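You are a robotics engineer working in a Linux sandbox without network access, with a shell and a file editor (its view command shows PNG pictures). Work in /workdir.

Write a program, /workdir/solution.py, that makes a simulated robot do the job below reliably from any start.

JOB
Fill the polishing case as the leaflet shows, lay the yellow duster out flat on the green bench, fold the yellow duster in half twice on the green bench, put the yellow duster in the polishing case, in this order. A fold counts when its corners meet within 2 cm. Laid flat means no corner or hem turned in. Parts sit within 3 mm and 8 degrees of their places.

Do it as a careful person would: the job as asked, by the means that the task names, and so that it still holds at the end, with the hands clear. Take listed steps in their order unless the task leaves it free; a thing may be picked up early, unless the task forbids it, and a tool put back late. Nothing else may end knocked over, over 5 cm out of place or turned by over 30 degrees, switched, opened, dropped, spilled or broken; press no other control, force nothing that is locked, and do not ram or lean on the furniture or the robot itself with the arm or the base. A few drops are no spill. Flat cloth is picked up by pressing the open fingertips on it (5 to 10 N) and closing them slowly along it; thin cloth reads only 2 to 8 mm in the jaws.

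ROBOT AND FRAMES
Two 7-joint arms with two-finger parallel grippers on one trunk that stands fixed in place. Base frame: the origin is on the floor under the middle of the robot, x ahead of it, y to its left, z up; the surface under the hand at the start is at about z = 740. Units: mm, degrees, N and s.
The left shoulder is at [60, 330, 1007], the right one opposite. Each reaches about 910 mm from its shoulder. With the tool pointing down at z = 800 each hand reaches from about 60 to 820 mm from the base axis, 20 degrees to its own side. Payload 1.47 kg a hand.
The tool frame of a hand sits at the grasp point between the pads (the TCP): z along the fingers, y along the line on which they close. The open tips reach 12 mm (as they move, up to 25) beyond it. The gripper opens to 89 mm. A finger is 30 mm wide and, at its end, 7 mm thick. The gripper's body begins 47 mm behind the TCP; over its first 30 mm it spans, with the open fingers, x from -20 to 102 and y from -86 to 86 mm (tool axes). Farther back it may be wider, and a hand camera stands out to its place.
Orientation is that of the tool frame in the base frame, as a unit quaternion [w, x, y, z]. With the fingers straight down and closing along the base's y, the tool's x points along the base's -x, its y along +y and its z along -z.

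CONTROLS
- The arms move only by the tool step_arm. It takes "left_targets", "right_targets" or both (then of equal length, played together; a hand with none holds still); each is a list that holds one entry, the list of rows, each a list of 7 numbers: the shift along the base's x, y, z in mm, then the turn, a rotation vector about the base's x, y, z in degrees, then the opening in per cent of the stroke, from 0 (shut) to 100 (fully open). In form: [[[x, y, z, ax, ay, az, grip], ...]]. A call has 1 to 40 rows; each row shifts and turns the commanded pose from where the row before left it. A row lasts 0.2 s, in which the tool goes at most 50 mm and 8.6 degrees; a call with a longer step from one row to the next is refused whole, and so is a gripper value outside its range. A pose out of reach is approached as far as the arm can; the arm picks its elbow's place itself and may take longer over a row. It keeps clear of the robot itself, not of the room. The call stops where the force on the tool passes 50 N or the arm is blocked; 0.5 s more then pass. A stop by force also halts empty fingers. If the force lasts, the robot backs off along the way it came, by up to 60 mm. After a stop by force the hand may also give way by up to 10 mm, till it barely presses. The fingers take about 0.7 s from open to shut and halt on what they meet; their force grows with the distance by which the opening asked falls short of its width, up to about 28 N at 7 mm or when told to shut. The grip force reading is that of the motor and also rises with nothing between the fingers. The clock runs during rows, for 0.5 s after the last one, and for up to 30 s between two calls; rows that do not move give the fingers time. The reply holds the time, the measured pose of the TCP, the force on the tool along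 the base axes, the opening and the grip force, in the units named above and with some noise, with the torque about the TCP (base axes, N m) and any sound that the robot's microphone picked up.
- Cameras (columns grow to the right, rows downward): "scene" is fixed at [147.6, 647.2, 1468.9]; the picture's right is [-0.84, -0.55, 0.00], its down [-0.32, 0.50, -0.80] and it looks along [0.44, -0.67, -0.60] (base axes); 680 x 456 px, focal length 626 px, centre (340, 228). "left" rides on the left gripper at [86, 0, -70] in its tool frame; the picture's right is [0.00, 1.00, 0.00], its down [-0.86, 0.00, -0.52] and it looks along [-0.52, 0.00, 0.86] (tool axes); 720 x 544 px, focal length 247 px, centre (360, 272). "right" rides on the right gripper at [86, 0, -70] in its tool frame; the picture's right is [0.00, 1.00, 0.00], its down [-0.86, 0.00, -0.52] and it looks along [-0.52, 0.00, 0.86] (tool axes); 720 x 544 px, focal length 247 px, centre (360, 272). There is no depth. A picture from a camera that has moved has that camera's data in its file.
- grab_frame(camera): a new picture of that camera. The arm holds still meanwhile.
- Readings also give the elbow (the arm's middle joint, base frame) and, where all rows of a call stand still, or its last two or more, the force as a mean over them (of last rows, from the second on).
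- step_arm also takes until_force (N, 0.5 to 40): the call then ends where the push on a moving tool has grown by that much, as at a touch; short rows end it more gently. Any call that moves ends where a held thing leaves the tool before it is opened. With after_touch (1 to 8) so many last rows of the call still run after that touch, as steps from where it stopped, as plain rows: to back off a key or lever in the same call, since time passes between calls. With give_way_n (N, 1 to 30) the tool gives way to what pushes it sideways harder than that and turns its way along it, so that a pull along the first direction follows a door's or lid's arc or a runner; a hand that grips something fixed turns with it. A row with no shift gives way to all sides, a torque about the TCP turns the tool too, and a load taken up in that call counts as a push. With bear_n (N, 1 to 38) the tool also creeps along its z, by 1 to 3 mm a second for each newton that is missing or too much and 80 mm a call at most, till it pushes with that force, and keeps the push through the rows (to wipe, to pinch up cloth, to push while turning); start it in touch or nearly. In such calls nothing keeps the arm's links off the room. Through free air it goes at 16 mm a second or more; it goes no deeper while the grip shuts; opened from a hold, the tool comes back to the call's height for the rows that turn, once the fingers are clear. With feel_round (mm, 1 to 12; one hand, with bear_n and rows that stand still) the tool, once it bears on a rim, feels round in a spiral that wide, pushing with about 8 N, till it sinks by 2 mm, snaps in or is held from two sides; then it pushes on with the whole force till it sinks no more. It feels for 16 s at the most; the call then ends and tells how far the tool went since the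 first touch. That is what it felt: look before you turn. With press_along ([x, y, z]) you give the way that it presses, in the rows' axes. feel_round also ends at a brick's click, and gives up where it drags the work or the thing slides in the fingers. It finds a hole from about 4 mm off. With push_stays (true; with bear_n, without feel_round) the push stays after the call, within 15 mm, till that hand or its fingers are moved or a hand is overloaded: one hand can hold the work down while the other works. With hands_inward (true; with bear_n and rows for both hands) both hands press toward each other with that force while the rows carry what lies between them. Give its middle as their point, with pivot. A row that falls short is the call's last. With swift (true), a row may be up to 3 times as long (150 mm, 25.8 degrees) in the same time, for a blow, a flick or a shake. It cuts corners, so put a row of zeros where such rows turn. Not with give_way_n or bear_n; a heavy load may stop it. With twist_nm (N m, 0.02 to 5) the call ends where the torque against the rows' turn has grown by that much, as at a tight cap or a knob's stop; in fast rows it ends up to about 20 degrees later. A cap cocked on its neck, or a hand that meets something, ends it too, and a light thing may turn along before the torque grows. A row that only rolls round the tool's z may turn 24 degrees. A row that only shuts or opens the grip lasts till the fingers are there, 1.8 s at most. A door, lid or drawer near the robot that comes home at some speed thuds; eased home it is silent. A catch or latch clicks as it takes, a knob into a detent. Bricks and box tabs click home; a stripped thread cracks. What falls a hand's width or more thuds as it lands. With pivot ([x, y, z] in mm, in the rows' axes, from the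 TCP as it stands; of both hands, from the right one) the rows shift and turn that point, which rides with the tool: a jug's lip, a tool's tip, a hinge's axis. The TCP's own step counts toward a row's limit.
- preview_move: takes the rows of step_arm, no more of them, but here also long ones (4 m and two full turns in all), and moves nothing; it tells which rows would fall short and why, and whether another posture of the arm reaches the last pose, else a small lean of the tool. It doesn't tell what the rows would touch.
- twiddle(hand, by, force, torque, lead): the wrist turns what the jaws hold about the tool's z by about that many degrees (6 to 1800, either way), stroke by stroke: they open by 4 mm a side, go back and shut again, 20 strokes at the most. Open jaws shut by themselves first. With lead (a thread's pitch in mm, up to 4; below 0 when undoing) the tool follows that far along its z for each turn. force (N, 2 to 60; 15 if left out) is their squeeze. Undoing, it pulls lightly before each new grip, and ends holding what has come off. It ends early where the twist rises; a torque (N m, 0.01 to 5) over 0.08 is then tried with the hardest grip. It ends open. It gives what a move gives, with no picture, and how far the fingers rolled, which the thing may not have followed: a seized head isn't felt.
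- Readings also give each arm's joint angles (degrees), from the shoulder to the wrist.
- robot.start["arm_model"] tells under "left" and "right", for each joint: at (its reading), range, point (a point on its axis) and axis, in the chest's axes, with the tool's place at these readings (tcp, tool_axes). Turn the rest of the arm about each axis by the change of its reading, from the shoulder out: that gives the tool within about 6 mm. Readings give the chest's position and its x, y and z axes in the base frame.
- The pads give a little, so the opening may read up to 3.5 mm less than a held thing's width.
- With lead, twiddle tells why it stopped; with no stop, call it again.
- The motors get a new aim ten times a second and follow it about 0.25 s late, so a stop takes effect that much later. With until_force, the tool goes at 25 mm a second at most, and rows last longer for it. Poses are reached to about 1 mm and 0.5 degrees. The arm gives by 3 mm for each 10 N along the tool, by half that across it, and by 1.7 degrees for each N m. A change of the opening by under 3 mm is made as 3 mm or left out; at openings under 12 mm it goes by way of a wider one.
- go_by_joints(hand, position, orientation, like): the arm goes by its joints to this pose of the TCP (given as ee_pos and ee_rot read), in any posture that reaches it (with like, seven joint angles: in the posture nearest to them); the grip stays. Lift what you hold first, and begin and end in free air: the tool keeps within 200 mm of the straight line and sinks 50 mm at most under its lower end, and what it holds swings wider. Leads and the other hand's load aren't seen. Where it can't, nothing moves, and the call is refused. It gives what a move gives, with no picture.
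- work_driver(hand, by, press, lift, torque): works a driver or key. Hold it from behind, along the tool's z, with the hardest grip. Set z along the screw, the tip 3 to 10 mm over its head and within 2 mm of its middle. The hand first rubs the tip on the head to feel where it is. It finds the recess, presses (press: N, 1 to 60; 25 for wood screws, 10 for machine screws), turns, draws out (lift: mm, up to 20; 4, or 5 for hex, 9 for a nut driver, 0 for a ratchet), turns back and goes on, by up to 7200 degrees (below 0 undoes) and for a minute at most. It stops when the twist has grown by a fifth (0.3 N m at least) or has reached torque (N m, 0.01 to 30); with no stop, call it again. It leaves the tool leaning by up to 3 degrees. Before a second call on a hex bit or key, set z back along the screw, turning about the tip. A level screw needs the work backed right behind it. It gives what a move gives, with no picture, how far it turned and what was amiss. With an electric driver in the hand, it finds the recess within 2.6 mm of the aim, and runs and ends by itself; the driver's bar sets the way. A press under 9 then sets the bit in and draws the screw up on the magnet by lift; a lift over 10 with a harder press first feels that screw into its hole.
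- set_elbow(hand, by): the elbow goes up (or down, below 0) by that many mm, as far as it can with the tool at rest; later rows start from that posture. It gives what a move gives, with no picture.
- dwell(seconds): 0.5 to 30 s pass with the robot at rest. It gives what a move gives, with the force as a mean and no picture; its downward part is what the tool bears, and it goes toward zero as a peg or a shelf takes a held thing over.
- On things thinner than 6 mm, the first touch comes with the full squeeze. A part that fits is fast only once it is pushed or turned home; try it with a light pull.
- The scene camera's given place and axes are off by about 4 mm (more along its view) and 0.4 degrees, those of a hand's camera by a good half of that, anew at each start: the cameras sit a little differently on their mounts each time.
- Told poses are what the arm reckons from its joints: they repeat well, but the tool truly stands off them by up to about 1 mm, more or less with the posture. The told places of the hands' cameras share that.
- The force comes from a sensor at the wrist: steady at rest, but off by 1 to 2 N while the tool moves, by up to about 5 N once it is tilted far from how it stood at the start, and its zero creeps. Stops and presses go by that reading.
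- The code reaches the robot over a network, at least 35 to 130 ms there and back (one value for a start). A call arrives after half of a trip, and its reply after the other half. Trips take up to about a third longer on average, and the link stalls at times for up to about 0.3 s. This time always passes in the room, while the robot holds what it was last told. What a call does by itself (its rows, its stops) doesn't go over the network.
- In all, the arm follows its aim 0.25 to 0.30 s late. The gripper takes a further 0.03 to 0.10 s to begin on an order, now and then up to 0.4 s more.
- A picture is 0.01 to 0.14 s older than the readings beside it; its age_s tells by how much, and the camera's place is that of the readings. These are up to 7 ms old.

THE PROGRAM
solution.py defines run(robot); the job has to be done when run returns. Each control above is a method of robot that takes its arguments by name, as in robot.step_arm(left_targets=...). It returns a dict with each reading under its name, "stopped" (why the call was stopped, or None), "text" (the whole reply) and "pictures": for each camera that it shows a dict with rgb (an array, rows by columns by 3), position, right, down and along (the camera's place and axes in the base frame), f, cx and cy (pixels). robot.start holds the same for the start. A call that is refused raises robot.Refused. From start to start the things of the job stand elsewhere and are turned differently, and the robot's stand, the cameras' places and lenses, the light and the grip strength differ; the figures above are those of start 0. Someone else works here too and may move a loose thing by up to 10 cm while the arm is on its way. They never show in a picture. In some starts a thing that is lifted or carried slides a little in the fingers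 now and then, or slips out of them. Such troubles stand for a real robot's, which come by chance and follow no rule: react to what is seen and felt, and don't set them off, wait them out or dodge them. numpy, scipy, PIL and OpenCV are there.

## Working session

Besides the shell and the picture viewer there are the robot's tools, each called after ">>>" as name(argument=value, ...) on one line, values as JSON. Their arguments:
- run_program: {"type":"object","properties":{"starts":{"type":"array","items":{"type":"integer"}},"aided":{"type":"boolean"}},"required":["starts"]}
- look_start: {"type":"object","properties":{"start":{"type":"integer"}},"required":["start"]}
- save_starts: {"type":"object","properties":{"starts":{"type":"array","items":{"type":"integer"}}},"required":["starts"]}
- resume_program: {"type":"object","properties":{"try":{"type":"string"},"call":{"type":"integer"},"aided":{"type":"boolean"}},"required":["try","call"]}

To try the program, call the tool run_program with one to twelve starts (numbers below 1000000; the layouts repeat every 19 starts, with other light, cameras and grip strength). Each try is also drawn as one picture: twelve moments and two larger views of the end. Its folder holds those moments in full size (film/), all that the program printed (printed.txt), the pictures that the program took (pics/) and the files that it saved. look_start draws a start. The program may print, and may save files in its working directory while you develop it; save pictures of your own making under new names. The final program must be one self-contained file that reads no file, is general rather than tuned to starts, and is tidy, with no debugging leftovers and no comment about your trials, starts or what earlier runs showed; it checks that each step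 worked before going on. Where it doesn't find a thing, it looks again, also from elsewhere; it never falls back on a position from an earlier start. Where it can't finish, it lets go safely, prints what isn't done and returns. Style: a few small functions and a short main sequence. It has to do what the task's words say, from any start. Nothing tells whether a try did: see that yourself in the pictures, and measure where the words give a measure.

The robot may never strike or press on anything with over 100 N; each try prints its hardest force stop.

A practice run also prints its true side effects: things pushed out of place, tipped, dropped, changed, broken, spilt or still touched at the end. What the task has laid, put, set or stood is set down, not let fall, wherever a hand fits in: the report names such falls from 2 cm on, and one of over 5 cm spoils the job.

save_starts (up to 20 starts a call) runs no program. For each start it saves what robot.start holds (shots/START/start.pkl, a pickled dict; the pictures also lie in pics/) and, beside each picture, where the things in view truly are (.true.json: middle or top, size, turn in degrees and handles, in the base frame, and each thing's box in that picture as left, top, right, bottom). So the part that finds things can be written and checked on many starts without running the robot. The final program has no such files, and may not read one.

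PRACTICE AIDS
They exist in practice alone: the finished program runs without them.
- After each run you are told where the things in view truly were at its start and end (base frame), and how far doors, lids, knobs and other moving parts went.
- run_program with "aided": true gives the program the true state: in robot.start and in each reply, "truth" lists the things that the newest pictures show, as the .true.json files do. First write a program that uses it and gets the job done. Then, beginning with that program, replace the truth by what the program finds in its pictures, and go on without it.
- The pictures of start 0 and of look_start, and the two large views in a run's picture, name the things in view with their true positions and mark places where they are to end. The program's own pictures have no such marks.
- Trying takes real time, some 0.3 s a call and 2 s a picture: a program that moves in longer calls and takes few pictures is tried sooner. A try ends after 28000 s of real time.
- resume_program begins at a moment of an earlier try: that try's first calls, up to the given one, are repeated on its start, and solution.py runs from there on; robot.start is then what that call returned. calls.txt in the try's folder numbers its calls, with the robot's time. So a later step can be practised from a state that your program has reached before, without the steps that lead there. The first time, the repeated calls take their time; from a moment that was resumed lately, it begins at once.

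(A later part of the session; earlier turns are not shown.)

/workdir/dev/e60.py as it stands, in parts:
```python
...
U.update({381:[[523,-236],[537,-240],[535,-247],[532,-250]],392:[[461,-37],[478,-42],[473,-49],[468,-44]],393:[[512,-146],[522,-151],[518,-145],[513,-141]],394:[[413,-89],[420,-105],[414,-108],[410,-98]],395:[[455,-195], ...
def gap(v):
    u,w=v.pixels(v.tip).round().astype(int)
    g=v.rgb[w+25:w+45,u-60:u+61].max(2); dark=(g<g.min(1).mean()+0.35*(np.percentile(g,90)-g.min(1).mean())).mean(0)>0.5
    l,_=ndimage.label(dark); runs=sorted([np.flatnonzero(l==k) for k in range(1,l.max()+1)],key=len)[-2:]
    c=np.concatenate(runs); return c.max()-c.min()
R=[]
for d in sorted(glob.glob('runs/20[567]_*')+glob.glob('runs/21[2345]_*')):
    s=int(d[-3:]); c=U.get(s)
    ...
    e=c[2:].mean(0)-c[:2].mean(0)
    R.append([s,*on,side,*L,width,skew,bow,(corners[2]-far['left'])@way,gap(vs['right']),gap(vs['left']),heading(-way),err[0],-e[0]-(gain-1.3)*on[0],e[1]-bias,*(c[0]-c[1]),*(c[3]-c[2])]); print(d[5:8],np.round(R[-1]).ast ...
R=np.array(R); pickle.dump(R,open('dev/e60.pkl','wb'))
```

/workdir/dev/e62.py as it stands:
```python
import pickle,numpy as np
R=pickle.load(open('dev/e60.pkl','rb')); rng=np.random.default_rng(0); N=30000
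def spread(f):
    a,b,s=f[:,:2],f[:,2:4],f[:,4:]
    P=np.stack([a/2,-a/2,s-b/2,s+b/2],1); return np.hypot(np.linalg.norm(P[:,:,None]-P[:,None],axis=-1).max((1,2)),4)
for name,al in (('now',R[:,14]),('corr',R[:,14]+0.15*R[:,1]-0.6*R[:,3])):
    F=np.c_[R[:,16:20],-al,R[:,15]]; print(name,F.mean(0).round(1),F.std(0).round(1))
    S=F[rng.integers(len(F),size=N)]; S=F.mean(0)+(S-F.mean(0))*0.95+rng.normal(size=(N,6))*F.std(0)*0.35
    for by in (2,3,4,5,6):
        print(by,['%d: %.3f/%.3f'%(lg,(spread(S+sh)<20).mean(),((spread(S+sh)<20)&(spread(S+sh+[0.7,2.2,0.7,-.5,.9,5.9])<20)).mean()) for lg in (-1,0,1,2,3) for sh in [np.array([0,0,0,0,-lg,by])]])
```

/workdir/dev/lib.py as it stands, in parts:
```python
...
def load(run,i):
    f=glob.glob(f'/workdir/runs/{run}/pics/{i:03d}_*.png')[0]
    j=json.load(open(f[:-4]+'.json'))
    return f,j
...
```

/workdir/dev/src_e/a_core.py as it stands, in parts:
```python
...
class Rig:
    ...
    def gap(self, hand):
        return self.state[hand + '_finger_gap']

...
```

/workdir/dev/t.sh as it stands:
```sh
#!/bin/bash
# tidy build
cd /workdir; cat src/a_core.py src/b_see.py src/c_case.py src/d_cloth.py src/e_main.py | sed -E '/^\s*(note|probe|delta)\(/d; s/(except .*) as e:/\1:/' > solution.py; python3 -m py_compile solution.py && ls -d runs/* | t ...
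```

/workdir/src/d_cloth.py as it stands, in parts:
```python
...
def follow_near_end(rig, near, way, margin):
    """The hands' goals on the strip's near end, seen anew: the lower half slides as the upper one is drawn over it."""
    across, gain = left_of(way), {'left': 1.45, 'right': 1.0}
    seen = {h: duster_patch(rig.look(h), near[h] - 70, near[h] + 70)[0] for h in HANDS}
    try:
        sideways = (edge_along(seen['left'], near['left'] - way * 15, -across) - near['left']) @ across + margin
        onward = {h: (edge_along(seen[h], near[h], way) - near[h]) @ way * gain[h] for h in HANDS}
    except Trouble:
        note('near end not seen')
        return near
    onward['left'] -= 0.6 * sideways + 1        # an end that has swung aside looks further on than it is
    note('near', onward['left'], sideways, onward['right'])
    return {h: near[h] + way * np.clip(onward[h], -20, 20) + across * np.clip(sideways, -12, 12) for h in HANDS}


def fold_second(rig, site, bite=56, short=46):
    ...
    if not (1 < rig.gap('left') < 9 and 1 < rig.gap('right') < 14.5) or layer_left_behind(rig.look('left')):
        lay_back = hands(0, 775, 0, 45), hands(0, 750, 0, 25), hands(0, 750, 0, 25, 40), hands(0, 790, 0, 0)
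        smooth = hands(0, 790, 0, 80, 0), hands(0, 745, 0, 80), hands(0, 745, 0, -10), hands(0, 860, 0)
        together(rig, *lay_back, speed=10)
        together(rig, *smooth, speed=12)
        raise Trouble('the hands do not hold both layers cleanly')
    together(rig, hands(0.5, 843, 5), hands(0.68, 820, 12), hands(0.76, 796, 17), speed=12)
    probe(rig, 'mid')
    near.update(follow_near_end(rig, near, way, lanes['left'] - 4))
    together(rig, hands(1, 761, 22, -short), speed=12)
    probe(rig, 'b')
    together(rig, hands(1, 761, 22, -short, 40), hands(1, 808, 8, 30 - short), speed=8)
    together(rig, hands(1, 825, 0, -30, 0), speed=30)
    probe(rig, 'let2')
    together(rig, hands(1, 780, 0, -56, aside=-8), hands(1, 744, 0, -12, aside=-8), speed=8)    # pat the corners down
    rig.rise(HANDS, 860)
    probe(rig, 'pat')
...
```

```bash
cd /workdir; python3 - <<'E'
import glob,json,numpy as np,collections
A=collections.OrderedDict()
for d in sorted(glob.glob('runs/20[56]_*')+glob.glob('runs/213_*')):
    try: PP=list(map(json.loads,open(d+'/probes.txt')))
    except Exception: continue
    last={}
    for p in PP:
        if p[1] is not None and len(p[1])==4: last[p[0]]=np.array(p[1],float)
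    if 'case' not in last: continue
    c=last['case']
    if np.linalg.norm(c[:,None]-c[None],axis=-1).max()>28: continue
    for k,c in last.items():
        A.setdefault(k,[]).append(np.r_[c[0]-c[1],c[3]-c[2],(c[2:].mean(0)-c[:2].mean(0))])
for k,v in A.items():
    v=np.array(v); print('%8s %3d'%(k,len(v)),np.median(v,0).round(1),(1.48*np.median(abs(v-np.median(v,0)),0)).round(1))
E
```

```text
    flat  32 [-299.    -1.     0.  -296.    -6.5    0.     5.   299.     0. ] [1.5 2.2 0.  1.5 2.2 0.  2.2 0.7 0. ]
      F1  32 [ -8.5   6.    0.   -7.5   2.    0.  300.5  31.    0. ] [2.2 1.5 0.  2.2 1.5 0.  0.7 4.4 0.7]
      b0  22 [ -8.    5.    0.   -8.    2.    0.  300.5  30.    0. ] [3.  1.5 0.  2.2 1.5 0.  0.7 3.3 0.7]
   lift2  22 [ -8.5   5.    0.    1.    2.    7.  197.   20.8  80. ] [2.2 1.5 0.  0.7 3.  1.5 4.8 5.2 2.2]
     mid  22 [-8.5  5.   0.  -2.   2.   6.5 68.2  7.2 55.5] [2.2 1.5 0.  1.5 3.  1.5 6.3 4.4 1.5]
       b  22 [-9.   5.   0.  -2.   2.   6.  47.2  4.8 20.5] [1.5 1.5 0.  1.5 3.  1.5 2.6 3.  0.7]
    let2  22 [-9.   4.5  0.  -6.   1.  -1.   4.   0.2  5. ] [1.5 2.2 0.  3.  3.  2.2 5.9 4.1 3.7]
     pat  22 [-9.   5.5  0.  -5.   2.  -1.   2.   1.5  3. ] [1.5 2.2 0.  2.2 1.5 1.5 4.8 3.  0.7]
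      F2  32 [-9.   6.  -1.  -4.   1.  -1.5  2.2  2.8  6. ] [1.5 3.  1.5 1.5 1.5 1.5 5.2 2.6 3.7]
    shut  32 [-10.    7.    2.   -4.    2.   -2.    1.2   0.2   6. ] [2.2 4.4 1.5 1.5 1.5 3.  5.6 3.7 2.2]
    laid  32 [-10.    4.    7.5  -4.    2.5   0.    0.5  -7.5   9.5] [3.  3.  3.  1.5 2.2 3.  5.6 5.2 3. ]
    case  32 [-10.    4.    0.   -5.5   2.   -1.    1.5  -6.2   3.5] [2.2 3.  0.  2.2 1.5 1.5 5.6 4.4 0.7]
```

```bash
cd /workdir; sed -e "s#^def gap(v):#U.update({403:[[517,-90],[528,-93],[520,-103],[520,-102]],404:[[417,-46],[428,-48],[422,-43],[418,-43]],405:[[413,-85],[421,-94],[426,-98],[422,-85]],406:[[523,-189],[530,-192],[513,-210],[514,-197]],407:[[477,-135],[494,-140],[492,-151],[486,-151]],408:[[511,-150],[520,-155],[527,-148],[523,-146]],409:[[476,-139],[488,-141],[477,-138],[473,-137]],411:[[462,-46],[469,-51],[470,-50],[467,-46]]})\ndef gap(v):#" -e "s#glob.glob('runs/20\[567\]_\*')+glob.glob('runs/21\[2345\]_\*')#glob.glob('runs/216_*')#" -e "s#-e\[0\]-(gain-1.3)\*on\[0\],e\[1\]-bias#-e[0]-0.15*on[0]+0.6*side-1.4,e[1]-4#" -e "s#e60.pkl#e63.pkl#" dev/e60.py > dev/e63.py; python3 dev/e63.py; python3 - <<'E'
import pickle,numpy as np
R=np.vstack([pickle.load(open(f'/workdir/dev/{n}.pkl','rb')) for n in ('e60','e63')])
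names='onL onR side LL LR width skew bow cor gapR gapL head err'.split()
for t,n in ((14,'along'),(15,'lat')):
    y=R[:,t]; print(n,y.mean().round(1),y.std().round(1),{k:round(np.corrcoef(R[:,i+1],y)[0,1],2) for i,k in enumerate(names)})
    # greedy LOO
    sel=[]
    def loo(s):
        X=np.c_[np.ones(len(R)),R[:,s]]; H=X@np.linalg.pinv(X); r=(y-H@y)/(1-np.diag(H)); return np.sqrt((r**2).mean()),np.linalg.lstsq(X,y,rcond=None)[0]
    for _ in range(3):
        b=min((i for i in range(1,14) if i not in sel),key=lambda i:loo(sel+[i])[0]); sel.append(b); print([names[i-1] for i in sel],round(loo(sel)[0],2),loo(sel)[1].round(2))
E
```

```text
216 [403, -4, -16, 1, 311, 310, 156, -5, 5, 13, 96, 76, 10, -2, 2, -15, -11, 3, 0, 1] nan
216 [404, -5, -15, 1, 314, 312, 155, -10, -2, 1, 80, 89, 5, -3, 2, 0, -11, 2, -4, 0] nan
216 [405, -1, -2, -1, 305, 307, 152, -10, 3, 6, 76, 82, 13, 0, -9, -6, -8, 9, -4, 13] nan
216 [406, 7, 7, 4, 306, 308, 154, -9, 3, 7, 75, 81, 5, -1, 13, -17, -7, 3, 1, 13] nan
216 [407, 10, -9, 1, 312, 313, 151, -7, -3, 1, 102, 76, 7, -2, -6, -18, -17, 5, -6, 0] nan
216 [408, -8, -13, -1, 305, 310, 150, -10, -2, 2, 83, 84, 5, -3, -10, 2, -9, 5, -4, 2] nan
216 [409, -5, -14, 1, 311, 315, 152, -11, -2, 2, 80, 80, 7, -1, 7, -2, -12, 2, -4, 1] nan
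216 [411, 5, -1, 1, 309, 318, 157, -12, 3, 7, 104, 82, 7, 0, -5, -4, -7, 5, -3, 4] nan
along -0.0 6.4 {'onL': np.float64(-0.09), 'onR': np.float64(0.02), 'side': np.float64(0.34), 'LL': np.float64(0.08), 'LR': np.float64(-0.16), 'width': np.float64(0.08), 'skew': np.float64(0.11), 'bow': np.float64(0.06), 'cor': np.float64(0.14), 'gapR': np.float64(0.04), 'gapL': np.float64(0.01), 'head': np.float64(-0.15), 'err': np.float64(0.03)}
['side'] 6.22 [-0.42  0.54]
['side', 'head'] 6.08 [ 3.72  0.62 -0.65]
['side', 'head', 'LR'] 6.02 [97.37  0.63 -0.67 -0.3 ]
lat -6.1 5.4 {'onL': np.float64(-0.32), 'onR': np.float64(-0.13), 'side': np.float64(-0.18), 'LL': np.float64(-0.12), 'LR': np.float64(-0.09), 'width': np.float64(-0.25), 'skew': np.float64(-0.22), 'bow': np.float64(-0.26), 'cor': np.float64(-0.28), 'gapR': np.float64(-0.26), 'gapL': np.float64(0.37), 'head': np.float64(-0.13), 'err': np.float64(-0.11)}
['gapL'] 5.11 [-58.82   0.64]
['gapL', 'side'] 4.97 [-66.03   0.74  -0.35]
['gapL', 'side', 'err'] 4.9 [-72.36   0.81  -0.39  -0.58]
```

```bash
cd /workdir; python3 - <<'E'
import pickle,numpy as np,glob,json
R=np.vstack([pickle.load(open(f'dev/{n}.pkl','rb')) for n in ('e60','e63')])
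rows=[]
for r in R:
    s=int(r[0]); d=[x for x in sorted(glob.glob(f'runs/2*_start{s}')) if x[5:8] in('205','206','207','212','213','214','215','216')][-1]
    j=json.load(open(d+'/pics/000_left.json')); f=j.get('f') or j.get('focal_px') or [v for k,v in j.items() if 'foc' in k][0]
    g=np.nan; st={}
    try:
        for p in map(json.loads,open(d+'/probes.txt')):
            if p[0]=='b': g=p[4][0]
            if p[1] is not None and len(p[1])==4: c=np.array(p[1],float); st[p[0]]=c[2:].mean(0)-c[:2].mean(0)
    except Exception: pass
    rows.append([s,r[11],f,g,r[15],r[3],st.get('F2',[np.nan]*3)[1],st.get('case',[np.nan]*3)[1],st.get('shut',[np.nan]*3)[1]])
A=np.array(rows); A=A[np.argsort(A[:,1])]
np.set_printoptions(suppress=True,linewidth=150)
print(A[:,:].round(1)[::1][np.isfinite(A[:,3])])
print('f',np.corrcoef(A[:,2],A[:,4])[0,1],np.corrcoef(A[:,2],A[:,1])[0,1],np.corrcoef(A[:,1]/A[:,2],A[:,4])[0,1])
m=np.isfinite(A[:,3]); print(np.corrcoef(A[m][:,[1,3,4,6,7]].T).round(2))
E
```

```text
[[332.   79.  246.7   4.4  -8.5   3.   -1.5  -8.5  -2.5]
 [342.   79.  246.7   4.4  -7.5  -2.3   2.   -7.5   0. ]
 [338.   80.  246.7   4.4  -8.5   3.5   1.   -8.5  -0.5]
 [340.   80.  246.7   4.1  -6.   -9.    3.5  -6.    2.5]
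 [336.   81.  246.7   5.2 -10.   -0.4   0.5 -10.   -1. ]
 [321.   81.  246.7   4.   -4.5  -6.8   4.   -4.5   5. ]
 [341.   82.  246.7   4.8 -10.    0.8   2.5 -10.    1.5]
 [339.   82.  246.7   4.  -13.5   2.4  -3.5 -13.5  -4. ]
 [319.   82.  246.7   4.7  -0.5  -1.2   9.   -0.5  10.5]
 [326.   82.  246.7   4.4  -6.5  -3.3   2.5  -6.5   1.5]
 [335.   82.  246.7   4.4  -5.5   3.8   2.5  -5.5   1. ]
 [322.   82.  246.7   4.8  -3.   -0.2   3.5  -3.    0.5]
 [324.   82.  246.7   4.8  -0.5  -5.9   7.5  -0.5   3.5]
 [328.   82.  246.7   4.8  -2.    1.9   4.5  -2.    3.5]
 [327.   83.  246.7   4.8  -5.   -5.4   3.5  -5.    1.5]
 [320.   83.  246.7   5.2   1.5  -0.1   6.5   1.5   7. ]
 [333.   84.  246.7   4.8  -8.    0.9   1.5  -8.   -1. ]
 [323.   84.  246.7   4.8  -3.5   3.7   8.5  -3.5   8. ]
 [334.   86.  246.7   6.1   1.   -2.3   7.    1.    5.5]
 [329.   88.  246.7   6.4  -6.    4.8   2.   -6.    0. ]
 [330.   88.  246.7   5.9  -6.5   3.9   3.5  -6.5   0.5]
 [337.   88.  246.7   7.8  -9.   -2.7   3.5  -9.    2. ]]
f nan nan 0.36770445616917197
[[1.   0.84 0.13 0.25 0.13]
 [0.84 1.   0.09 0.2  0.09]
 [0.13 0.09 1.   0.86 1.  ]
 [0.25 0.2  0.86 1.   0.86]
 [0.13 0.09 1.   0.86 1.  ]]
numpy/lib/_function_base_impl.py:3065: RuntimeWarning: invalid value encountered in divide
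  c /= stddev[:, None]
numpy/lib/_function_base_impl.py:3066: RuntimeWarning: invalid value encountered in divide
  c /= stddev[None, :]
```

```bash
cd /workdir; cat runs/216_start403/pics/319_left.json; echo; for d in runs/213_*; do python3 - $d <<'E'
import json,sys
try: print(sys.argv[1][-3:],[(p[0],p[4]) for p in map(json.loads,open(sys.argv[1]+'/probes.txt')) if p[0] in('lift2','mid','b','let2','shut')])
except Exception as e: print(e)
E
done; python3 - <<'E'
import cv2,glob,json,numpy as np
def mid(s):
    d=sorted(glob.glob(f'runs/2*_start{s}'))[-1]
    fs=sorted(f for f in glob.glob(d+'/pics/*.png') if '/000_' not in f)
    J=[json.load(open(f.replace('.png','.json'))) for f in fs]
    i=[i for i,(f,j) in enumerate(zip(fs,J)) if 'right' in f and j['position'][2]<880 and j['along'][1]>0.6 and abs(j['right'][2])>0.2][-1]
    im=cv2.imread(fs[i-1])[170:400,270:470].copy(); cv2.putText(im,str(s),(5,14),0,0.5,(0,0,255),1); return im
a=[353,365,374,381,397,398,403,407]; b=[404,408,409,411,401,399,389,359]
cv2.imwrite('dev/a.png',np.vstack([np.hstack([mid(s) for s in x]) for x in (a,b)]))
E
```

```text
{"position": [400.9, 182.2, 880.0], "right": [0.941, 0.1627, 0.2967], "down": [-0.034, -0.8271, 0.561], "along": [0.3367, -0.538, -0.7728], "f": 246.7, "cx": 360.0, "cy": 272.0, "age_s": 0.128}
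367 [('shut', [3.1, 88.8])]
368 [('shut', [3.6, 88.7])]
369 [('shut', [3.1, 88.9])]
370 [('shut', [3.2, 88.7])]
371 [('shut', [3.2, 88.4])]
[Errno 2] No such file or directory: 'runs/213_start372/probes.txt'
373 [('shut', [3.3, 88.8])]
374 [('shut', [3.2, 88.8])]
377 [('shut', [3.3, 88.8])]
378 [('shut', [3.2, 88.8])]
379 [('shut', [3.1, 88.7])]
381 []
```

View /workdir/dev/a.png

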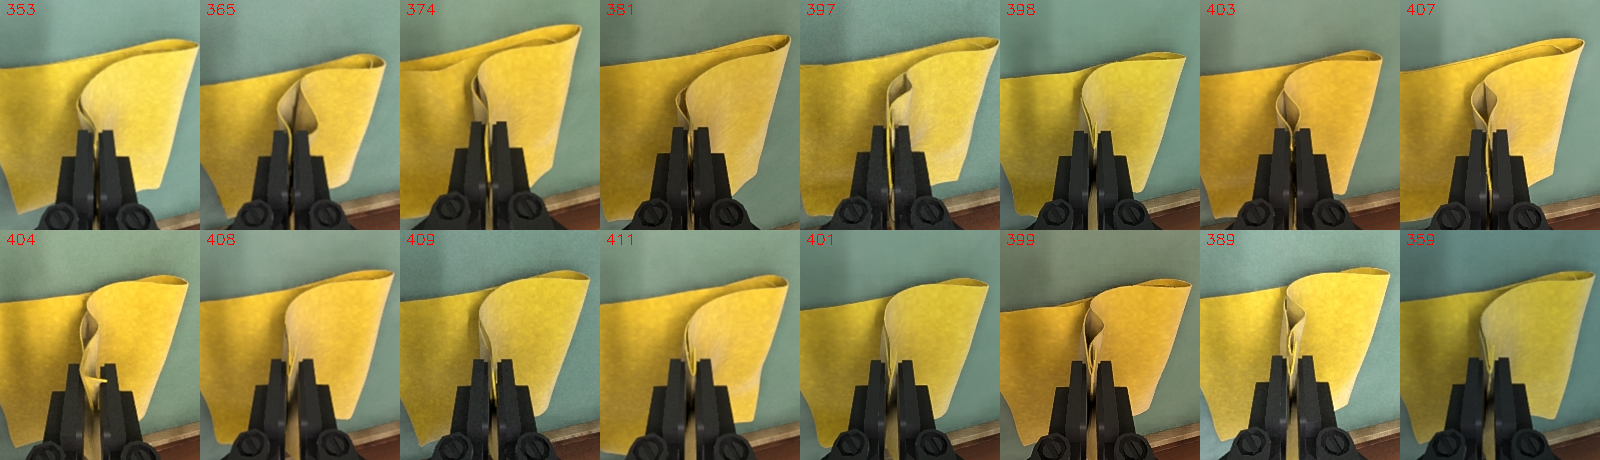

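```bash
cd /workdir; python3 - <<'E'
p='src/d_cloth.py'
s=open(p).read()
s=s.replace("""    onward['left'] -= 0.6 * sideways + 1        # an end that has swung aside looks further on than it is
""","""    onward['left'] -= 0.6 * sideways            # an end that has swung aside looks further on than it is
    sideways -= 3 + 7 * np.clip(4.2 - rig.gap('left'), 0, 1)        # a thin pinch lets the cloth sag inward
""")
s=s.replace("lanes['left'] - 4))","lanes['left']))")
open(p,'w').write(s)
E
grep -n "def left_of" -A3 src/a_core.py; sed -n 206,222p src/d_cloth.py; cat dev/e62.py | head -8 | tail -3; grep -n "def gap" -A3 src/a_core.py
```

```text
40:def left_of(v):
41-    return np.array([-v[1], v[0]])
42-
43-
def follow_near_end(rig, near, way, margin):
    """The hands' goals on the strip's near end, seen anew: the lower half slides as the upper one is drawn over it."""
    across, gain = left_of(way), {'left': 1.45, 'right': 1.0}
    seen = {h: duster_patch(rig.look(h), near[h] - 70, near[h] + 70)[0] for h in HANDS}
    try:
        sideways = (edge_along(seen['left'], near['left'] - way * 15, -across) - near['left']) @ across + margin
        onward = {h: (edge_along(seen[h], near[h], way) - near[h]) @ way * gain[h] for h in HANDS}
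    except Trouble:
        note('near end not seen')
        return near
    onward['left'] -= 0.6 * sideways            # an end that has swung aside looks further on than it is
    sideways -= 3 + 7 * np.clip(4.2 - rig.gap('left'), 0, 1)        # a thin pinch lets the cloth sag inward
    note('near', onward['left'], sideways, onward['right'])
    return {h: near[h] + way * np.clip(onward[h], -20, 20) + across * np.clip(sideways, -12, 12) for h in HANDS}


def fold_second(rig, site, bite=56, short=46):
for name,al in (('now',R[:,14]),('corr',R[:,14]+0.15*R[:,1]-0.6*R[:,3])):
    F=np.c_[R[:,16:20],-al,R[:,15]]; print(name,F.mean(0).round(1),F.std(0).round(1))
    S=F[rng.integers(len(F),size=N)]; S=F.mean(0)+(S-F.mean(0))*0.95+rng.normal(size=(N,6))*F.std(0)*0.35
124:    def gap(self, hand):
125-        return self.state[hand + '_finger_gap']
126-
127-    def at(self, hand):
```

```bash
cd /workdir; sed -i "s/onward\['left'\] -= 0.6 \* sideways            #/onward['left'] += 1 - 0.6 * sideways        #/; s/np.clip(sideways, -12, 12)/np.clip(sideways, -16, 12)/" src/d_cloth.py; dev/t.sh; awk 'length>120' solution.py; grep -nE "note|probe|delta" solution.py; cp solution.py dev/final_f.py; cp -r src dev/src_f; diff dev/final_e.py solution.py
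```

```text
runs/216_start411
778,779c778,780
<     onward['left'] -= 0.6 * sideways + 1        # an end that has swung aside looks further on than it is
<     return {h: near[h] + way * np.clip(onward[h], -20, 20) + across * np.clip(sideways, -12, 12) for h in HANDS}
---
>     onward['left'] += 1 - 0.6 * sideways        # an end that has swung aside looks further on than it is
>     sideways -= 3 + 7 * np.clip(4.2 - rig.gap('left'), 0, 1)        # a thin pinch lets the cloth sag inward
>     return {h: near[h] + way * np.clip(onward[h], -20, 20) + across * np.clip(sideways, -16, 12) for h in HANDS}
817c818
<     near.update(follow_near_end(rig, near, way, lanes['left'] - 4))
---
>     near.update(follow_near_end(rig, near, way, lanes['left']))
```

>>> run_program(starts=[412,413,414,415,416,417,418,419,420,421])

```text
start 412: the program ran to its end; ended at 678 s after 384 calls; force stops 0; side effects: none; picture: runs/217_start412/film.png
truly, at the start (base frame, mm): white compound bar middle [424.0, -115.0, 783.0], turned -55.0 degrees; red compound bar middle [393.0, -183.0, 783.0], turned 14.0 degrees; blue compound bar middle [452.0, -482.0, 755.0], turned -6.0 degrees; hard buffing wheel middle [411.0, -300.0, 762.0], turned -162.0 degrees; yellow duster middle [673.0, 247.0, 753.0], its own corners [[542.0, 212.0, 741.0], [749.0, 146.0, 741.0], [796.0, 296.0, 741.0], [605.0, 359.0, 741.0]], 40% lying open; green bench top [745.0, -192.0, 740.0], turned -90.0 degrees; polishing case top [584.0, -217.0, 758.0], turned -90.0 degrees; polishing board middle [542.0, -265.0, 746.0], turned -90.0 degrees; polishing case middle [584.0, -265.0, 779.0], turned -90.0 degrees
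truly, at the end (base frame, mm): white compound bar middle [510.0, -363.0, 805.0], turned -90.0 degrees; red compound bar middle [551.0, -363.0, 805.0], turned -89.0 degrees; blue compound bar middle [591.0, -363.0, 805.0], turned -90.0 degrees; hard buffing wheel middle [649.0, -362.0, 784.0], turned -169.0 degrees; yellow duster middle [592.0, -219.0, 762.0], its own corners [[519.0, -146.0, 760.0], [525.0, -149.0, 759.0], [526.0, -149.0, 762.0], [521.0, -147.0, 762.0]], 28% lying open; green bench top [745.0, -192.0, 740.0], turned -90.0 degrees; polishing case top [586.0, -217.0, 758.0], turned -90.0 degrees; polishing case middle [586.0, -265.0, 779.0], turned -90.0 degrees; polishing board middle [542.0, -265.0, 746.0], turned -90.0 degrees

start 413: the program ran to its end; ended at 508 s after 299 calls; force stops 0; side effects: none; picture: runs/217_start413/film.png
truly, at the start (base frame, mm): white compound bar middle [328.0, -61.0, 783.0], turned 22.0 degrees; red compound bar middle [324.0, -121.0, 783.0], turned 32.0 degrees; blue compound bar middle [297.0, -252.0, 783.0], turned 106.0 degrees; hard buffing wheel middle [292.0, -330.0, 762.0], turned -29.0 degrees; yellow duster middle [605.0, 330.0, 753.0], its own corners [[510.0, 233.0, 741.0], [723.0, 283.0, 741.0], [687.0, 434.0, 741.0], [489.0, 392.0, 741.0]], 40% lying open; green bench top [645.0, -142.0, 740.0], turned -90.0 degrees; polishing case top [484.0, -167.0, 758.0], turned -90.0 degrees; polishing case middle [484.0, -215.0, 779.0], turned -90.0 degrees; polishing board middle [442.0, -215.0, 746.0], turned -90.0 degrees; polishing leaflet middle [737.0, -229.0, 873.0], turned -93.0 degrees
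truly, at the end (base frame, mm): white compound bar middle [408.0, -313.0, 805.0], turned -90.0 degrees; red compound bar middle [449.0, -312.0, 805.0], turned -90.0 degrees; blue compound bar middle [488.0, -313.0, 805.0], turned 90.0 degrees; hard buffing wheel middle [547.0, -313.0, 784.0], turned -27.0 degrees; yellow duster middle [490.0, -169.0, 762.0], its own corners [[413.0, -99.0, 759.0], [424.0, -101.0, 759.0], [422.0, -98.0, 762.0], [416.0, -98.0, 762.0]], 28% lying open; polishing case top [484.0, -167.0, 758.0], turned -90.0 degrees; polishing case middle [484.0, -215.0, 779.0], turned -90.0 degrees; polishing board middle [442.0, -215.0, 746.0], turned -90.0 degrees; red tape gun middle [644.0, 629.0, 769.0], turned 10.0 degrees

start 414: the program ran to its end; ended at 517 s after 300 calls; force stops 0; side effects: none; picture: runs/217_start414/film.png
truly, at the start (base frame, mm): white compound bar middle [344.0, -166.0, 783.0], turned 176.0 degrees; red compound bar middle [400.0, -218.0, 783.0], turned -103.0 degrees; blue compound bar middle [351.0, -283.0, 783.0], turned -64.0 degrees; hard buffing wheel middle [369.0, -443.0, 762.0], turned 7.0 degrees; yellow duster middle [626.0, 235.0, 753.0], its own corners [[512.0, 161.0, 741.0], [730.0, 162.0, 741.0], [729.0, 319.0, 741.0], [527.0, 321.0, 741.0]], 40% lying open; green bench top [695.0, -242.0, 740.0], turned -90.0 degrees; polishing case top [534.0, -267.0, 758.0], turned -90.0 degrees; polishing case middle [534.0, -315.0, 779.0], turned -90.0 degrees; polishing board middle [492.0, -315.0, 746.0], turned -90.0 degrees
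truly, at the end (base frame, mm): white compound bar middle [459.0, -412.0, 805.0], turned 89.0 degrees; red compound bar middle [498.0, -413.0, 805.0], turned -91.0 degrees; blue compound bar middle [539.0, -413.0, 805.0], turned -91.0 degrees; hard buffing wheel middle [596.0, -413.0, 784.0], turned 28.0 degrees; yellow duster middle [541.0, -268.0, 761.0], its own corners [[465.0, -192.0, 759.0], [475.0, -195.0, 759.0], [470.0, -201.0, 763.0], [467.0, -201.0, 762.0]], 28% lying open; green bench top [695.0, -242.0, 740.0], turned -90.0 degrees; polishing case top [536.0, -267.0, 758.0], turned -91.0 degrees; polishing case middle [535.0, -315.0, 779.0], turned -91.0 degrees; polishing board middle [492.0, -315.0, 746.0], turned -90.0 degrees; red tape gun middle [694.0, 529.0, 769.0], turned 10.0 degrees

start 415: the program ran to its end; ended at 594 s after 340 calls; force stops 0; side effects: none; picture: runs/217_start415/film.png
truly, at the start (base frame, mm): white compound bar middle [254.0, -163.0, 783.0], turned -33.0 degrees; red compound bar middle [274.0, -208.0, 783.0], turned -90.0 degrees; blue compound bar middle [259.0, -423.0, 783.0], turned -118.0 degrees; hard buffing wheel middle [269.0, -290.0, 762.0], turned 18.0 degrees; yellow duster middle [614.0, 292.0, 753.0], its own corners [[521.0, 194.0, 741.0], [732.0, 246.0, 741.0], [694.0, 398.0, 741.0], [498.0, 352.0, 741.0]], 40% lying open; green bench top [595.0, -192.0, 740.0], turned -90.0 degrees; polishing case top [434.0, -217.0, 758.0], turned -90.0 degrees; polishing case middle [434.0, -265.0, 779.0], turned -90.0 degrees; polishing board middle [392.0, -265.0, 746.0], turned -90.0 degrees; polishing leaflet middle [685.0, -280.0, 873.0], turned -97.0 degrees
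truly, at the end (base frame, mm): white compound bar middle [355.0, -361.0, 805.0], turned -91.0 degrees; red compound bar middle [395.0, -362.0, 805.0], turned -91.0 degrees; blue compound bar middle [435.0, -363.0, 805.0], turned -91.0 degrees; hard buffing wheel middle [493.0, -363.0, 784.0], turned 21.0 degrees; yellow duster middle [437.0, -217.0, 762.0], its own corners [[362.0, -143.0, 759.0], [374.0, -145.0, 759.0], [372.0, -145.0, 765.0], [365.0, -145.0, 760.0]], 28% lying open; green bench top [595.0, -192.0, 740.0], turned -90.0 degrees; polishing case top [433.0, -217.0, 758.0], turned -91.0 degrees; polishing case middle [432.0, -264.0, 779.0], turned -91.0 degrees; red tape gun middle [594.0, 579.0, 769.0], turned 10.0 degrees; polishing board middle [392.0, -265.0, 746.0], turned -90.0 degrees; polishing leaflet middle [685.0, -280.0, 873.0], turned -97.0 degrees

start 416: the program ran to its end; ended at 688 s after 384 calls; force stops 0; side effects: none; picture: runs/217_start416/film.png
truly, at the start (base frame, mm): white compound bar middle [335.0, -95.0, 783.0], turned 59.0 degrees; red compound bar middle [330.0, -11.0, 751.0], turned 177.0 degrees; blue compound bar middle [351.0, -226.0, 783.0], turned -88.0 degrees; hard buffing wheel middle [325.0, -162.0, 762.0], turned -70.0 degrees; yellow duster middle [648.0, 306.0, 753.0], its own corners [[543.0, 219.0, 741.0], [759.0, 245.0, 741.0], [740.0, 401.0, 741.0], [540.0, 379.0, 741.0]], 40% lying open; green bench top [645.0, -142.0, 740.0], turned -90.0 degrees; polishing case top [484.0, -167.0, 758.0], turned -90.0 degrees; polishing board middle [442.0, -215.0, 746.0], turned -90.0 degrees; polishing case middle [484.0, -215.0, 779.0], turned -90.0 degrees
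truly, at the end (base frame, mm): white compound bar middle [407.0, -309.0, 805.0], turned 88.0 degrees; red compound bar middle [447.0, -310.0, 805.0], turned 87.0 degrees; blue compound bar middle [487.0, -312.0, 805.0], turned -92.0 degrees; hard buffing wheel middle [545.0, -314.0, 784.0], turned -96.0 degrees; yellow duster middle [490.0, -165.0, 767.0], its own corners [[415.0, -93.0, 759.0], [432.0, -96.0, 759.0], [434.0, -95.0, 764.0], [429.0, -96.0, 765.0]], 26% lying open; green bench top [645.0, -142.0, 740.0], turned -90.0 degrees; polishing case top [488.0, -166.0, 758.0], turned -92.0 degrees; polishing case middle [486.0, -214.0, 779.0], turned -92.0 degrees; polishing board middle [442.0, -215.0, 746.0], turned -90.0 degrees; red tape gun middle [644.0, 629.0, 769.0], turned 10.0 degrees
truly, parts that move: brown carton right wall turns from 90 (shut) to 0 (open) degrees: 2 at the start, 2 to 2 on the way, 2 at the end; brown carton back wall turns from 90 (shut) to 0 (open) degrees: 178 at the start, 178 to 178 on the way, 178 at the end

start 417: the program ran to its end; ended at 609 s after 324 calls; force stops 0; side effects: none; picture: runs/217_start417/film.png
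truly, at the start (base frame, mm): white compound bar middle [301.0, -63.0, 783.0], turned -104.0 degrees; red compound bar middle [336.0, -127.0, 783.0], turned 125.0 degrees; blue compound bar middle [324.0, -176.0, 783.0], turned -90.0 degrees; hard buffing wheel middle [276.0, -269.0, 758.0], turned -116.0 degrees; yellow duster middle [627.0, 425.0, 753.0], its own corners [[498.0, 382.0, 741.0], [710.0, 329.0, 741.0], [747.0, 481.0, 741.0], [553.0, 533.0, 741.0]], 40% lying open; green bench top [645.0, -92.0, 740.0], turned -90.0 degrees; polishing case top [484.0, -117.0, 758.0], turned -90.0 degrees; polishing case middle [484.0, -165.0, 779.0], turned -90.0 degrees; polishing board middle [442.0, -165.0, 746.0], turned -90.0 degrees
truly, at the end (base frame, mm): white compound bar middle [409.0, -258.0, 805.0], turned -89.0 degrees; red compound bar middle [449.0, -258.0, 805.0], turned 90.0 degrees; blue compound bar middle [489.0, -258.0, 805.0], turned -90.0 degrees; hard buffing wheel middle [547.0, -258.0, 784.0], turned -79.0 degrees; yellow duster middle [492.0, -106.0, 763.0], its own corners [[416.0, -31.0, 759.0], [427.0, -31.0, 759.0], [419.0, -52.0, 764.0], [416.0, -41.0, 765.0]], 28% lying open; green bench top [645.0, -92.0, 740.0], turned -90.0 degrees; polishing case top [485.0, -113.0, 758.0], turned -90.0 degrees; polishing case middle [485.0, -160.0, 779.0], turned -90.0 degrees
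truly, parts that move: brown carton back bottom flap turns from 90 (shut) to 0 (open) degrees: 0 at the start, 0 to 0 on the way, 0 at the end; brown carton right wall turns from 90 (shut) to 0 (open) degrees: 2 at the start, 2 to 2 on the way, 2 at the end; brown carton back wall turns from 90 (shut) to 0 (open) degrees: 178 at the start, 178 to 178 on the way, 178 at the end

start 418: the program ran to its end; ended at 646 s after 353 calls; force stops 0; side effects: none; picture: runs/217_start418/film.png
truly, at the start (base frame, mm): white compound bar middle [391.0, -273.0, 783.0], turned 133.0 degrees; red compound bar middle [359.0, -195.0, 783.0], turned 77.0 degrees; blue compound bar middle [365.0, -415.0, 783.0], turned 171.0 degrees; hard buffing wheel middle [329.0, -339.0, 758.0], turned -69.0 degrees; yellow duster middle [709.0, 323.0, 753.0], its own corners [[586.0, 264.0, 741.0], [803.0, 238.0, 741.0], [821.0, 393.0, 741.0], [621.0, 420.0, 741.0]], 40% lying open; green bench top [695.0, -192.0, 740.0], turned -90.0 degrees; polishing case top [534.0, -217.0, 758.0], turned -90.0 degrees; polishing case middle [534.0, -265.0, 779.0], turned -90.0 degrees; polishing board middle [492.0, -265.0, 746.0], turned -90.0 degrees
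truly, at the end (base frame, mm): white compound bar middle [457.0, -360.0, 805.0], turned 89.0 degrees; red compound bar middle [497.0, -361.0, 805.0], turned 90.0 degrees; blue compound bar middle [537.0, -362.0, 805.0], turned -91.0 degrees; hard buffing wheel middle [595.0, -363.0, 784.0], turned -29.0 degrees; yellow duster middle [545.0, -218.0, 761.0], its own corners [[470.0, -147.0, 759.0], [478.0, -148.0, 759.0], [475.0, -149.0, 762.0], [470.0, -148.0, 762.0]], 28% lying open; green bench top [695.0, -192.0, 740.0], turned -90.0 degrees; polishing case top [536.0, -217.0, 758.0], turned -91.0 degrees; polishing case middle [535.0, -264.0, 779.0], turned -91.0 degrees; polishing board middle [492.0, -265.0, 746.0], turned -90.0 degrees; red tape gun middle [694.0, 579.0, 769.0], turned 10.0 degrees

start 419: the program ran to its end; ended at 600 s after 367 calls; force stops 0; side effects: none; picture: runs/217_start419/film.png
truly, at the start (base frame, mm): white compound bar middle [390.0, -189.0, 771.0], turned -172.0 degrees; red compound bar middle [431.0, -245.0, 783.0], turned -28.0 degrees; blue compound bar middle [379.0, -531.0, 771.0], turned -52.0 degrees; hard buffing wheel middle [423.0, -460.0, 762.0], turned -90.0 degrees; yellow duster middle [714.0, 233.0, 753.0], its own corners [[601.0, 157.0, 741.0], [819.0, 162.0, 741.0], [814.0, 319.0, 741.0], [613.0, 317.0, 741.0]], 40% lying open; green bench top [745.0, -292.0, 740.0], turned -90.0 degrees; polishing case top [584.0, -317.0, 758.0], turned -90.0 degrees; polishing board middle [542.0, -365.0, 746.0], turned -90.0 degrees; polishing case middle [584.0, -365.0, 779.0], turned -90.0 degrees
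truly, at the end (base frame, mm): white compound bar middle [526.0, -456.0, 805.0], turned 92.0 degrees; red compound bar middle [566.0, -454.0, 805.0], turned -89.0 degrees; blue compound bar middle [606.0, -453.0, 805.0], turned -88.0 degrees; hard buffing wheel middle [665.0, -451.0, 784.0], turned -67.0 degrees; yellow duster middle [603.0, -305.0, 762.0], its own corners [[525.0, -236.0, 759.0], [537.0, -239.0, 759.0], [530.0, -245.0, 764.0], [528.0, -233.0, 761.0]], 26% lying open; green bench top [745.0, -292.0, 740.0], turned -90.0 degrees; polishing case top [597.0, -308.0, 758.0], turned -88.0 degrees; polishing case middle [599.0, -355.0, 779.0], turned -88.0 degrees; polishing board middle [558.0, -357.0, 746.0], turned -88.0 degrees; red tape gun middle [744.0, 479.0, 769.0], turned 10.0 degrees
truly, parts that move: brown carton right bottom flap turns from 90 (shut) to 0 (open) degrees: -0 at the start, -0 to -0 on the way, -0 at the end; brown carton back bottom flap turns from 90 (shut) to 0 (open) degrees: 0 at the start, 0 to 0 on the way, 0 at the end; brown carton back wall turns from 90 (shut) to 0 (open) degrees: 178 at the start, 178 to 178 on the way, 178 at the end

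start 420: the program ran to its end; ended at 509 s after 305 calls; force stops 0; side effects: none; picture: runs/217_start420/film.png
truly, at the start (base frame, mm): white compound bar middle [389.0, -290.0, 783.0], turned 0.0 degrees; red compound bar middle [366.0, -218.0, 783.0], turned 150.0 degrees; blue compound bar middle [371.0, -341.0, 783.0], turned 42.0 degrees; hard buffing wheel middle [327.0, -404.0, 758.0], turned 8.0 degrees; yellow duster middle [691.0, 271.0, 753.0], its own corners [[583.0, 189.0, 741.0], [800.0, 207.0, 741.0], [786.0, 363.0, 741.0], [585.0, 349.0, 741.0]], 39% lying open; green bench top [695.0, -192.0, 740.0], turned -90.0 degrees; polishing case top [534.0, -217.0, 758.0], turned -90.0 degrees; polishing case middle [534.0, -265.0, 779.0], turned -90.0 degrees; polishing board middle [492.0, -265.0, 746.0], turned -90.0 degrees
truly, at the end (base frame, mm): white compound bar middle [457.0, -362.0, 805.0], turned -90.0 degrees; red compound bar middle [498.0, -362.0, 805.0], turned 90.0 degrees; blue compound bar middle [538.0, -363.0, 805.0], turned 90.0 degrees; hard buffing wheel middle [595.0, -362.0, 784.0], turned 34.0 degrees; yellow duster middle [540.0, -215.0, 761.0], its own corners [[462.0, -145.0, 759.0], [473.0, -146.0, 759.0], [471.0, -146.0, 763.0], [466.0, -145.0, 762.0]], 27% lying open; green bench top [695.0, -192.0, 740.0], turned -90.0 degrees; polishing case top [534.0, -217.0, 758.0], turned -90.0 degrees; polishing case middle [534.0, -265.0, 779.0], turned -90.0 degrees; polishing board middle [492.0, -265.0, 746.0], turned -90.0 degrees; red tape gun middle [694.0, 579.0, 769.0], turned 10.0 degrees
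truly, parts that move: brown carton back bottom flap turns from 90 (shut) to 0 (open) degrees: 0 at the start, 0 to 0 on the way, 0 at the end; brown carton right wall turns from 90 (shut) to 0 (open) degrees: 2 at the start, 2 to 2 on the way, 2 at the end; brown carton back wall turns from 90 (shut) to 0 (open) degrees: 178 at the start, 178 to 178 on the way, 178 at the end

start 421: the program ran to its end; ended at 511 s after 295 calls; force stops 0; side effects: none; picture: runs/217_start421/film.png
truly, at the start (base frame, mm): white compound bar middle [306.0, -245.0, 783.0], turned 136.0 degrees; red compound bar middle [339.0, -62.0, 783.0], turned -1.0 degrees; blue compound bar middle [295.0, -202.0, 783.0], turned -176.0 degrees; hard buffing wheel middle [306.0, -356.0, 762.0], turned 94.0 degrees; yellow duster middle [582.0, 388.0, 753.0], its own corners [[479.0, 299.0, 741.0], [695.0, 329.0, 741.0], [672.0, 485.0, 741.0], [472.0, 459.0, 741.0]], 40% lying open; green bench top [645.0, -142.0, 740.0], turned -90.0 degrees; polishing case top [484.0, -167.0, 758.0], turned -90.0 degrees; polishing case middle [484.0, -215.0, 779.0], turned -90.0 degrees; polishing board middle [442.0, -215.0, 746.0], turned -90.0 degrees; polishing leaflet middle [766.0, -93.0, 873.0], turned -91.0 degrees
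truly, at the end (base frame, mm): white compound bar middle [407.0, -311.0, 805.0], turned 89.0 degrees; red compound bar middle [447.0, -311.0, 805.0], turned -90.0 degrees; blue compound bar middle [487.0, -311.0, 805.0], turned 90.0 degrees; hard buffing wheel middle [545.0, -311.0, 784.0], turned 94.0 degrees; yellow duster middle [484.0, -162.0, 761.0], its own corners [[412.0, -85.0, 759.0], [420.0, -87.0, 759.0], [416.0, -95.0, 763.0], [412.0, -92.0, 762.0]], 28% lying open; green bench top [645.0, -142.0, 740.0], turned -90.0 degrees; polishing case top [483.0, -166.0, 758.0], turned -90.0 degrees; polishing case middle [483.0, -213.0, 779.0], turned -90.0 degrees; polishing board middle [442.0, -215.0, 746.0], turned -90.0 degrees; red tape gun middle [644.0, 629.0, 769.0], turned 10.0 degrees
```

```bash
cd /workdir; python3 - <<'E'
import numpy as np,cv2,glob
D={412:([[519,-146,760],[525,-149,759],[526,-149,762],[521,-147,762]],(586,-265,-90),[(510,-363),(551,-363),(591,-363),(649,-362)]),
413:([[413,-99,759],[424,-101,759],[422,-98,762],[416,-98,762]],(484,-215,-90),[(408,-313),(449,-312),(488,-313),(547,-313)]),
414:([[465,-192,759],[475,-195,759],[470,-201,763],[467,-201,762]],(535,-315,-91),[(459,-412),(498,-413),(539,-413),(596,-413)]),
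415:([[362,-143,759],[374,-145,759],[372,-145,765],[365,-145,760]],(432,-264,-91),[(355,-361),(395,-362),(435,-363),(493,-363)]),
416:([[415,-93,759],[432,-96,759],[434,-95,764],[429,-96,765]],(486,-214,-92),[(407,-309),(447,-310),(487,-312),(545,-314)]),
417:([[416,-31,759],[427,-31,759],[419,-52,764],[416,-41,765]],(485,-160,-90),[(409,-258),(449,-258),(489,-258),(547,-258)]),
418:([[470,-147,759],[478,-148,759],[475,-149,762],[470,-148,762]],(535,-264,-91),[(457,-360),(497,-361),(537,-362),(595,-363)]),
419:([[525,-236,759],[537,-239,759],[530,-245,764],[528,-233,761]],(599,-355,-88),[(526,-456),(566,-454),(606,-453),(665,-451)]),
420:([[462,-145,759],[473,-146,759],[471,-146,763],[466,-145,762]],(534,-265,-90),[(457,-362),(498,-362),(538,-363),(595,-362)]),
421:([[412,-85,759],[420,-87,759],[416,-95,763],[412,-92,762]],(483,-213,-90),[(407,-311),(447,-311),(487,-311),(545,-311)])}
rows=[[],[],[]]
for s,(c,(x,y,a),P) in D.items():
    c=np.array(c,float); t=np.radians(a+90); R=np.array([[np.cos(t),-np.sin(t)],[np.sin(t),np.cos(t)]])
    seat=np.array([(-76.5,-98),(-36,-98),(4.5,-98),(62,-98)])@R.T+(x,y)
    print(s,'corners',np.linalg.norm(c[:,None]-c[None],axis=-1).max().round(1),'parts',np.linalg.norm(seat-P,axis=1).round(1),repr(open(f'runs/217_start{s}/printed.txt').read()))
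    fs=[f for f in sorted(glob.glob(f'runs/217_start{s}/pics/*.png')) if '/000_' not in f]
    import json
    J=[json.load(open(f[:-4]+'.json')) for f in fs]
    flat=[f for f,j in zip(fs,J) if 'left' in f and abs(j['position'][2]-1140)<4][-1]
    for r,(f,cr) in zip(rows,((flat,(40,300,210,510)),(fs[-3],(90,350,170,470)),(fs[-1],(20,280,220,520)))):
        im=cv2.imread(f)[cr[0]:cr[1],cr[2]:cr[3]].copy(); cv2.putText(im,str(s),(5,14),0,0.5,(0,0,255),1); r.append(im)
im=np.vstack([np.hstack(r[k:k+5]) for k in (0,5) for r in rows]); cv2.imwrite('dev/a.png',im)
E
```

```text
412 corners 7.9 parts [0.5 1.  0.5 1.4] ''
413 corners 11.2 parts [0.5 1.4 0.5 1. ] ''
414 corners 11.0 parts [2.2 1.  1.2 1.3] ''
415 corners 12.2 parts [1.2 1.  1.  0.7] ''
416 corners 19.7 parts [0.9 0.8 0.1 0.5] ''
417 corners 23.0 parts [0.5 0.  0.5 0. ] ''
418 corners 8.5 parts [0.7 0.5 0.8 0.3] ''
419 corners 12.5 parts [0.4 0.5 0.9 0.7] ''
420 corners 11.0 parts [1.1 1.  0.5 1.4] ''
421 corners 11.5 parts [0.5 0.  0.5 0. ] ''
```

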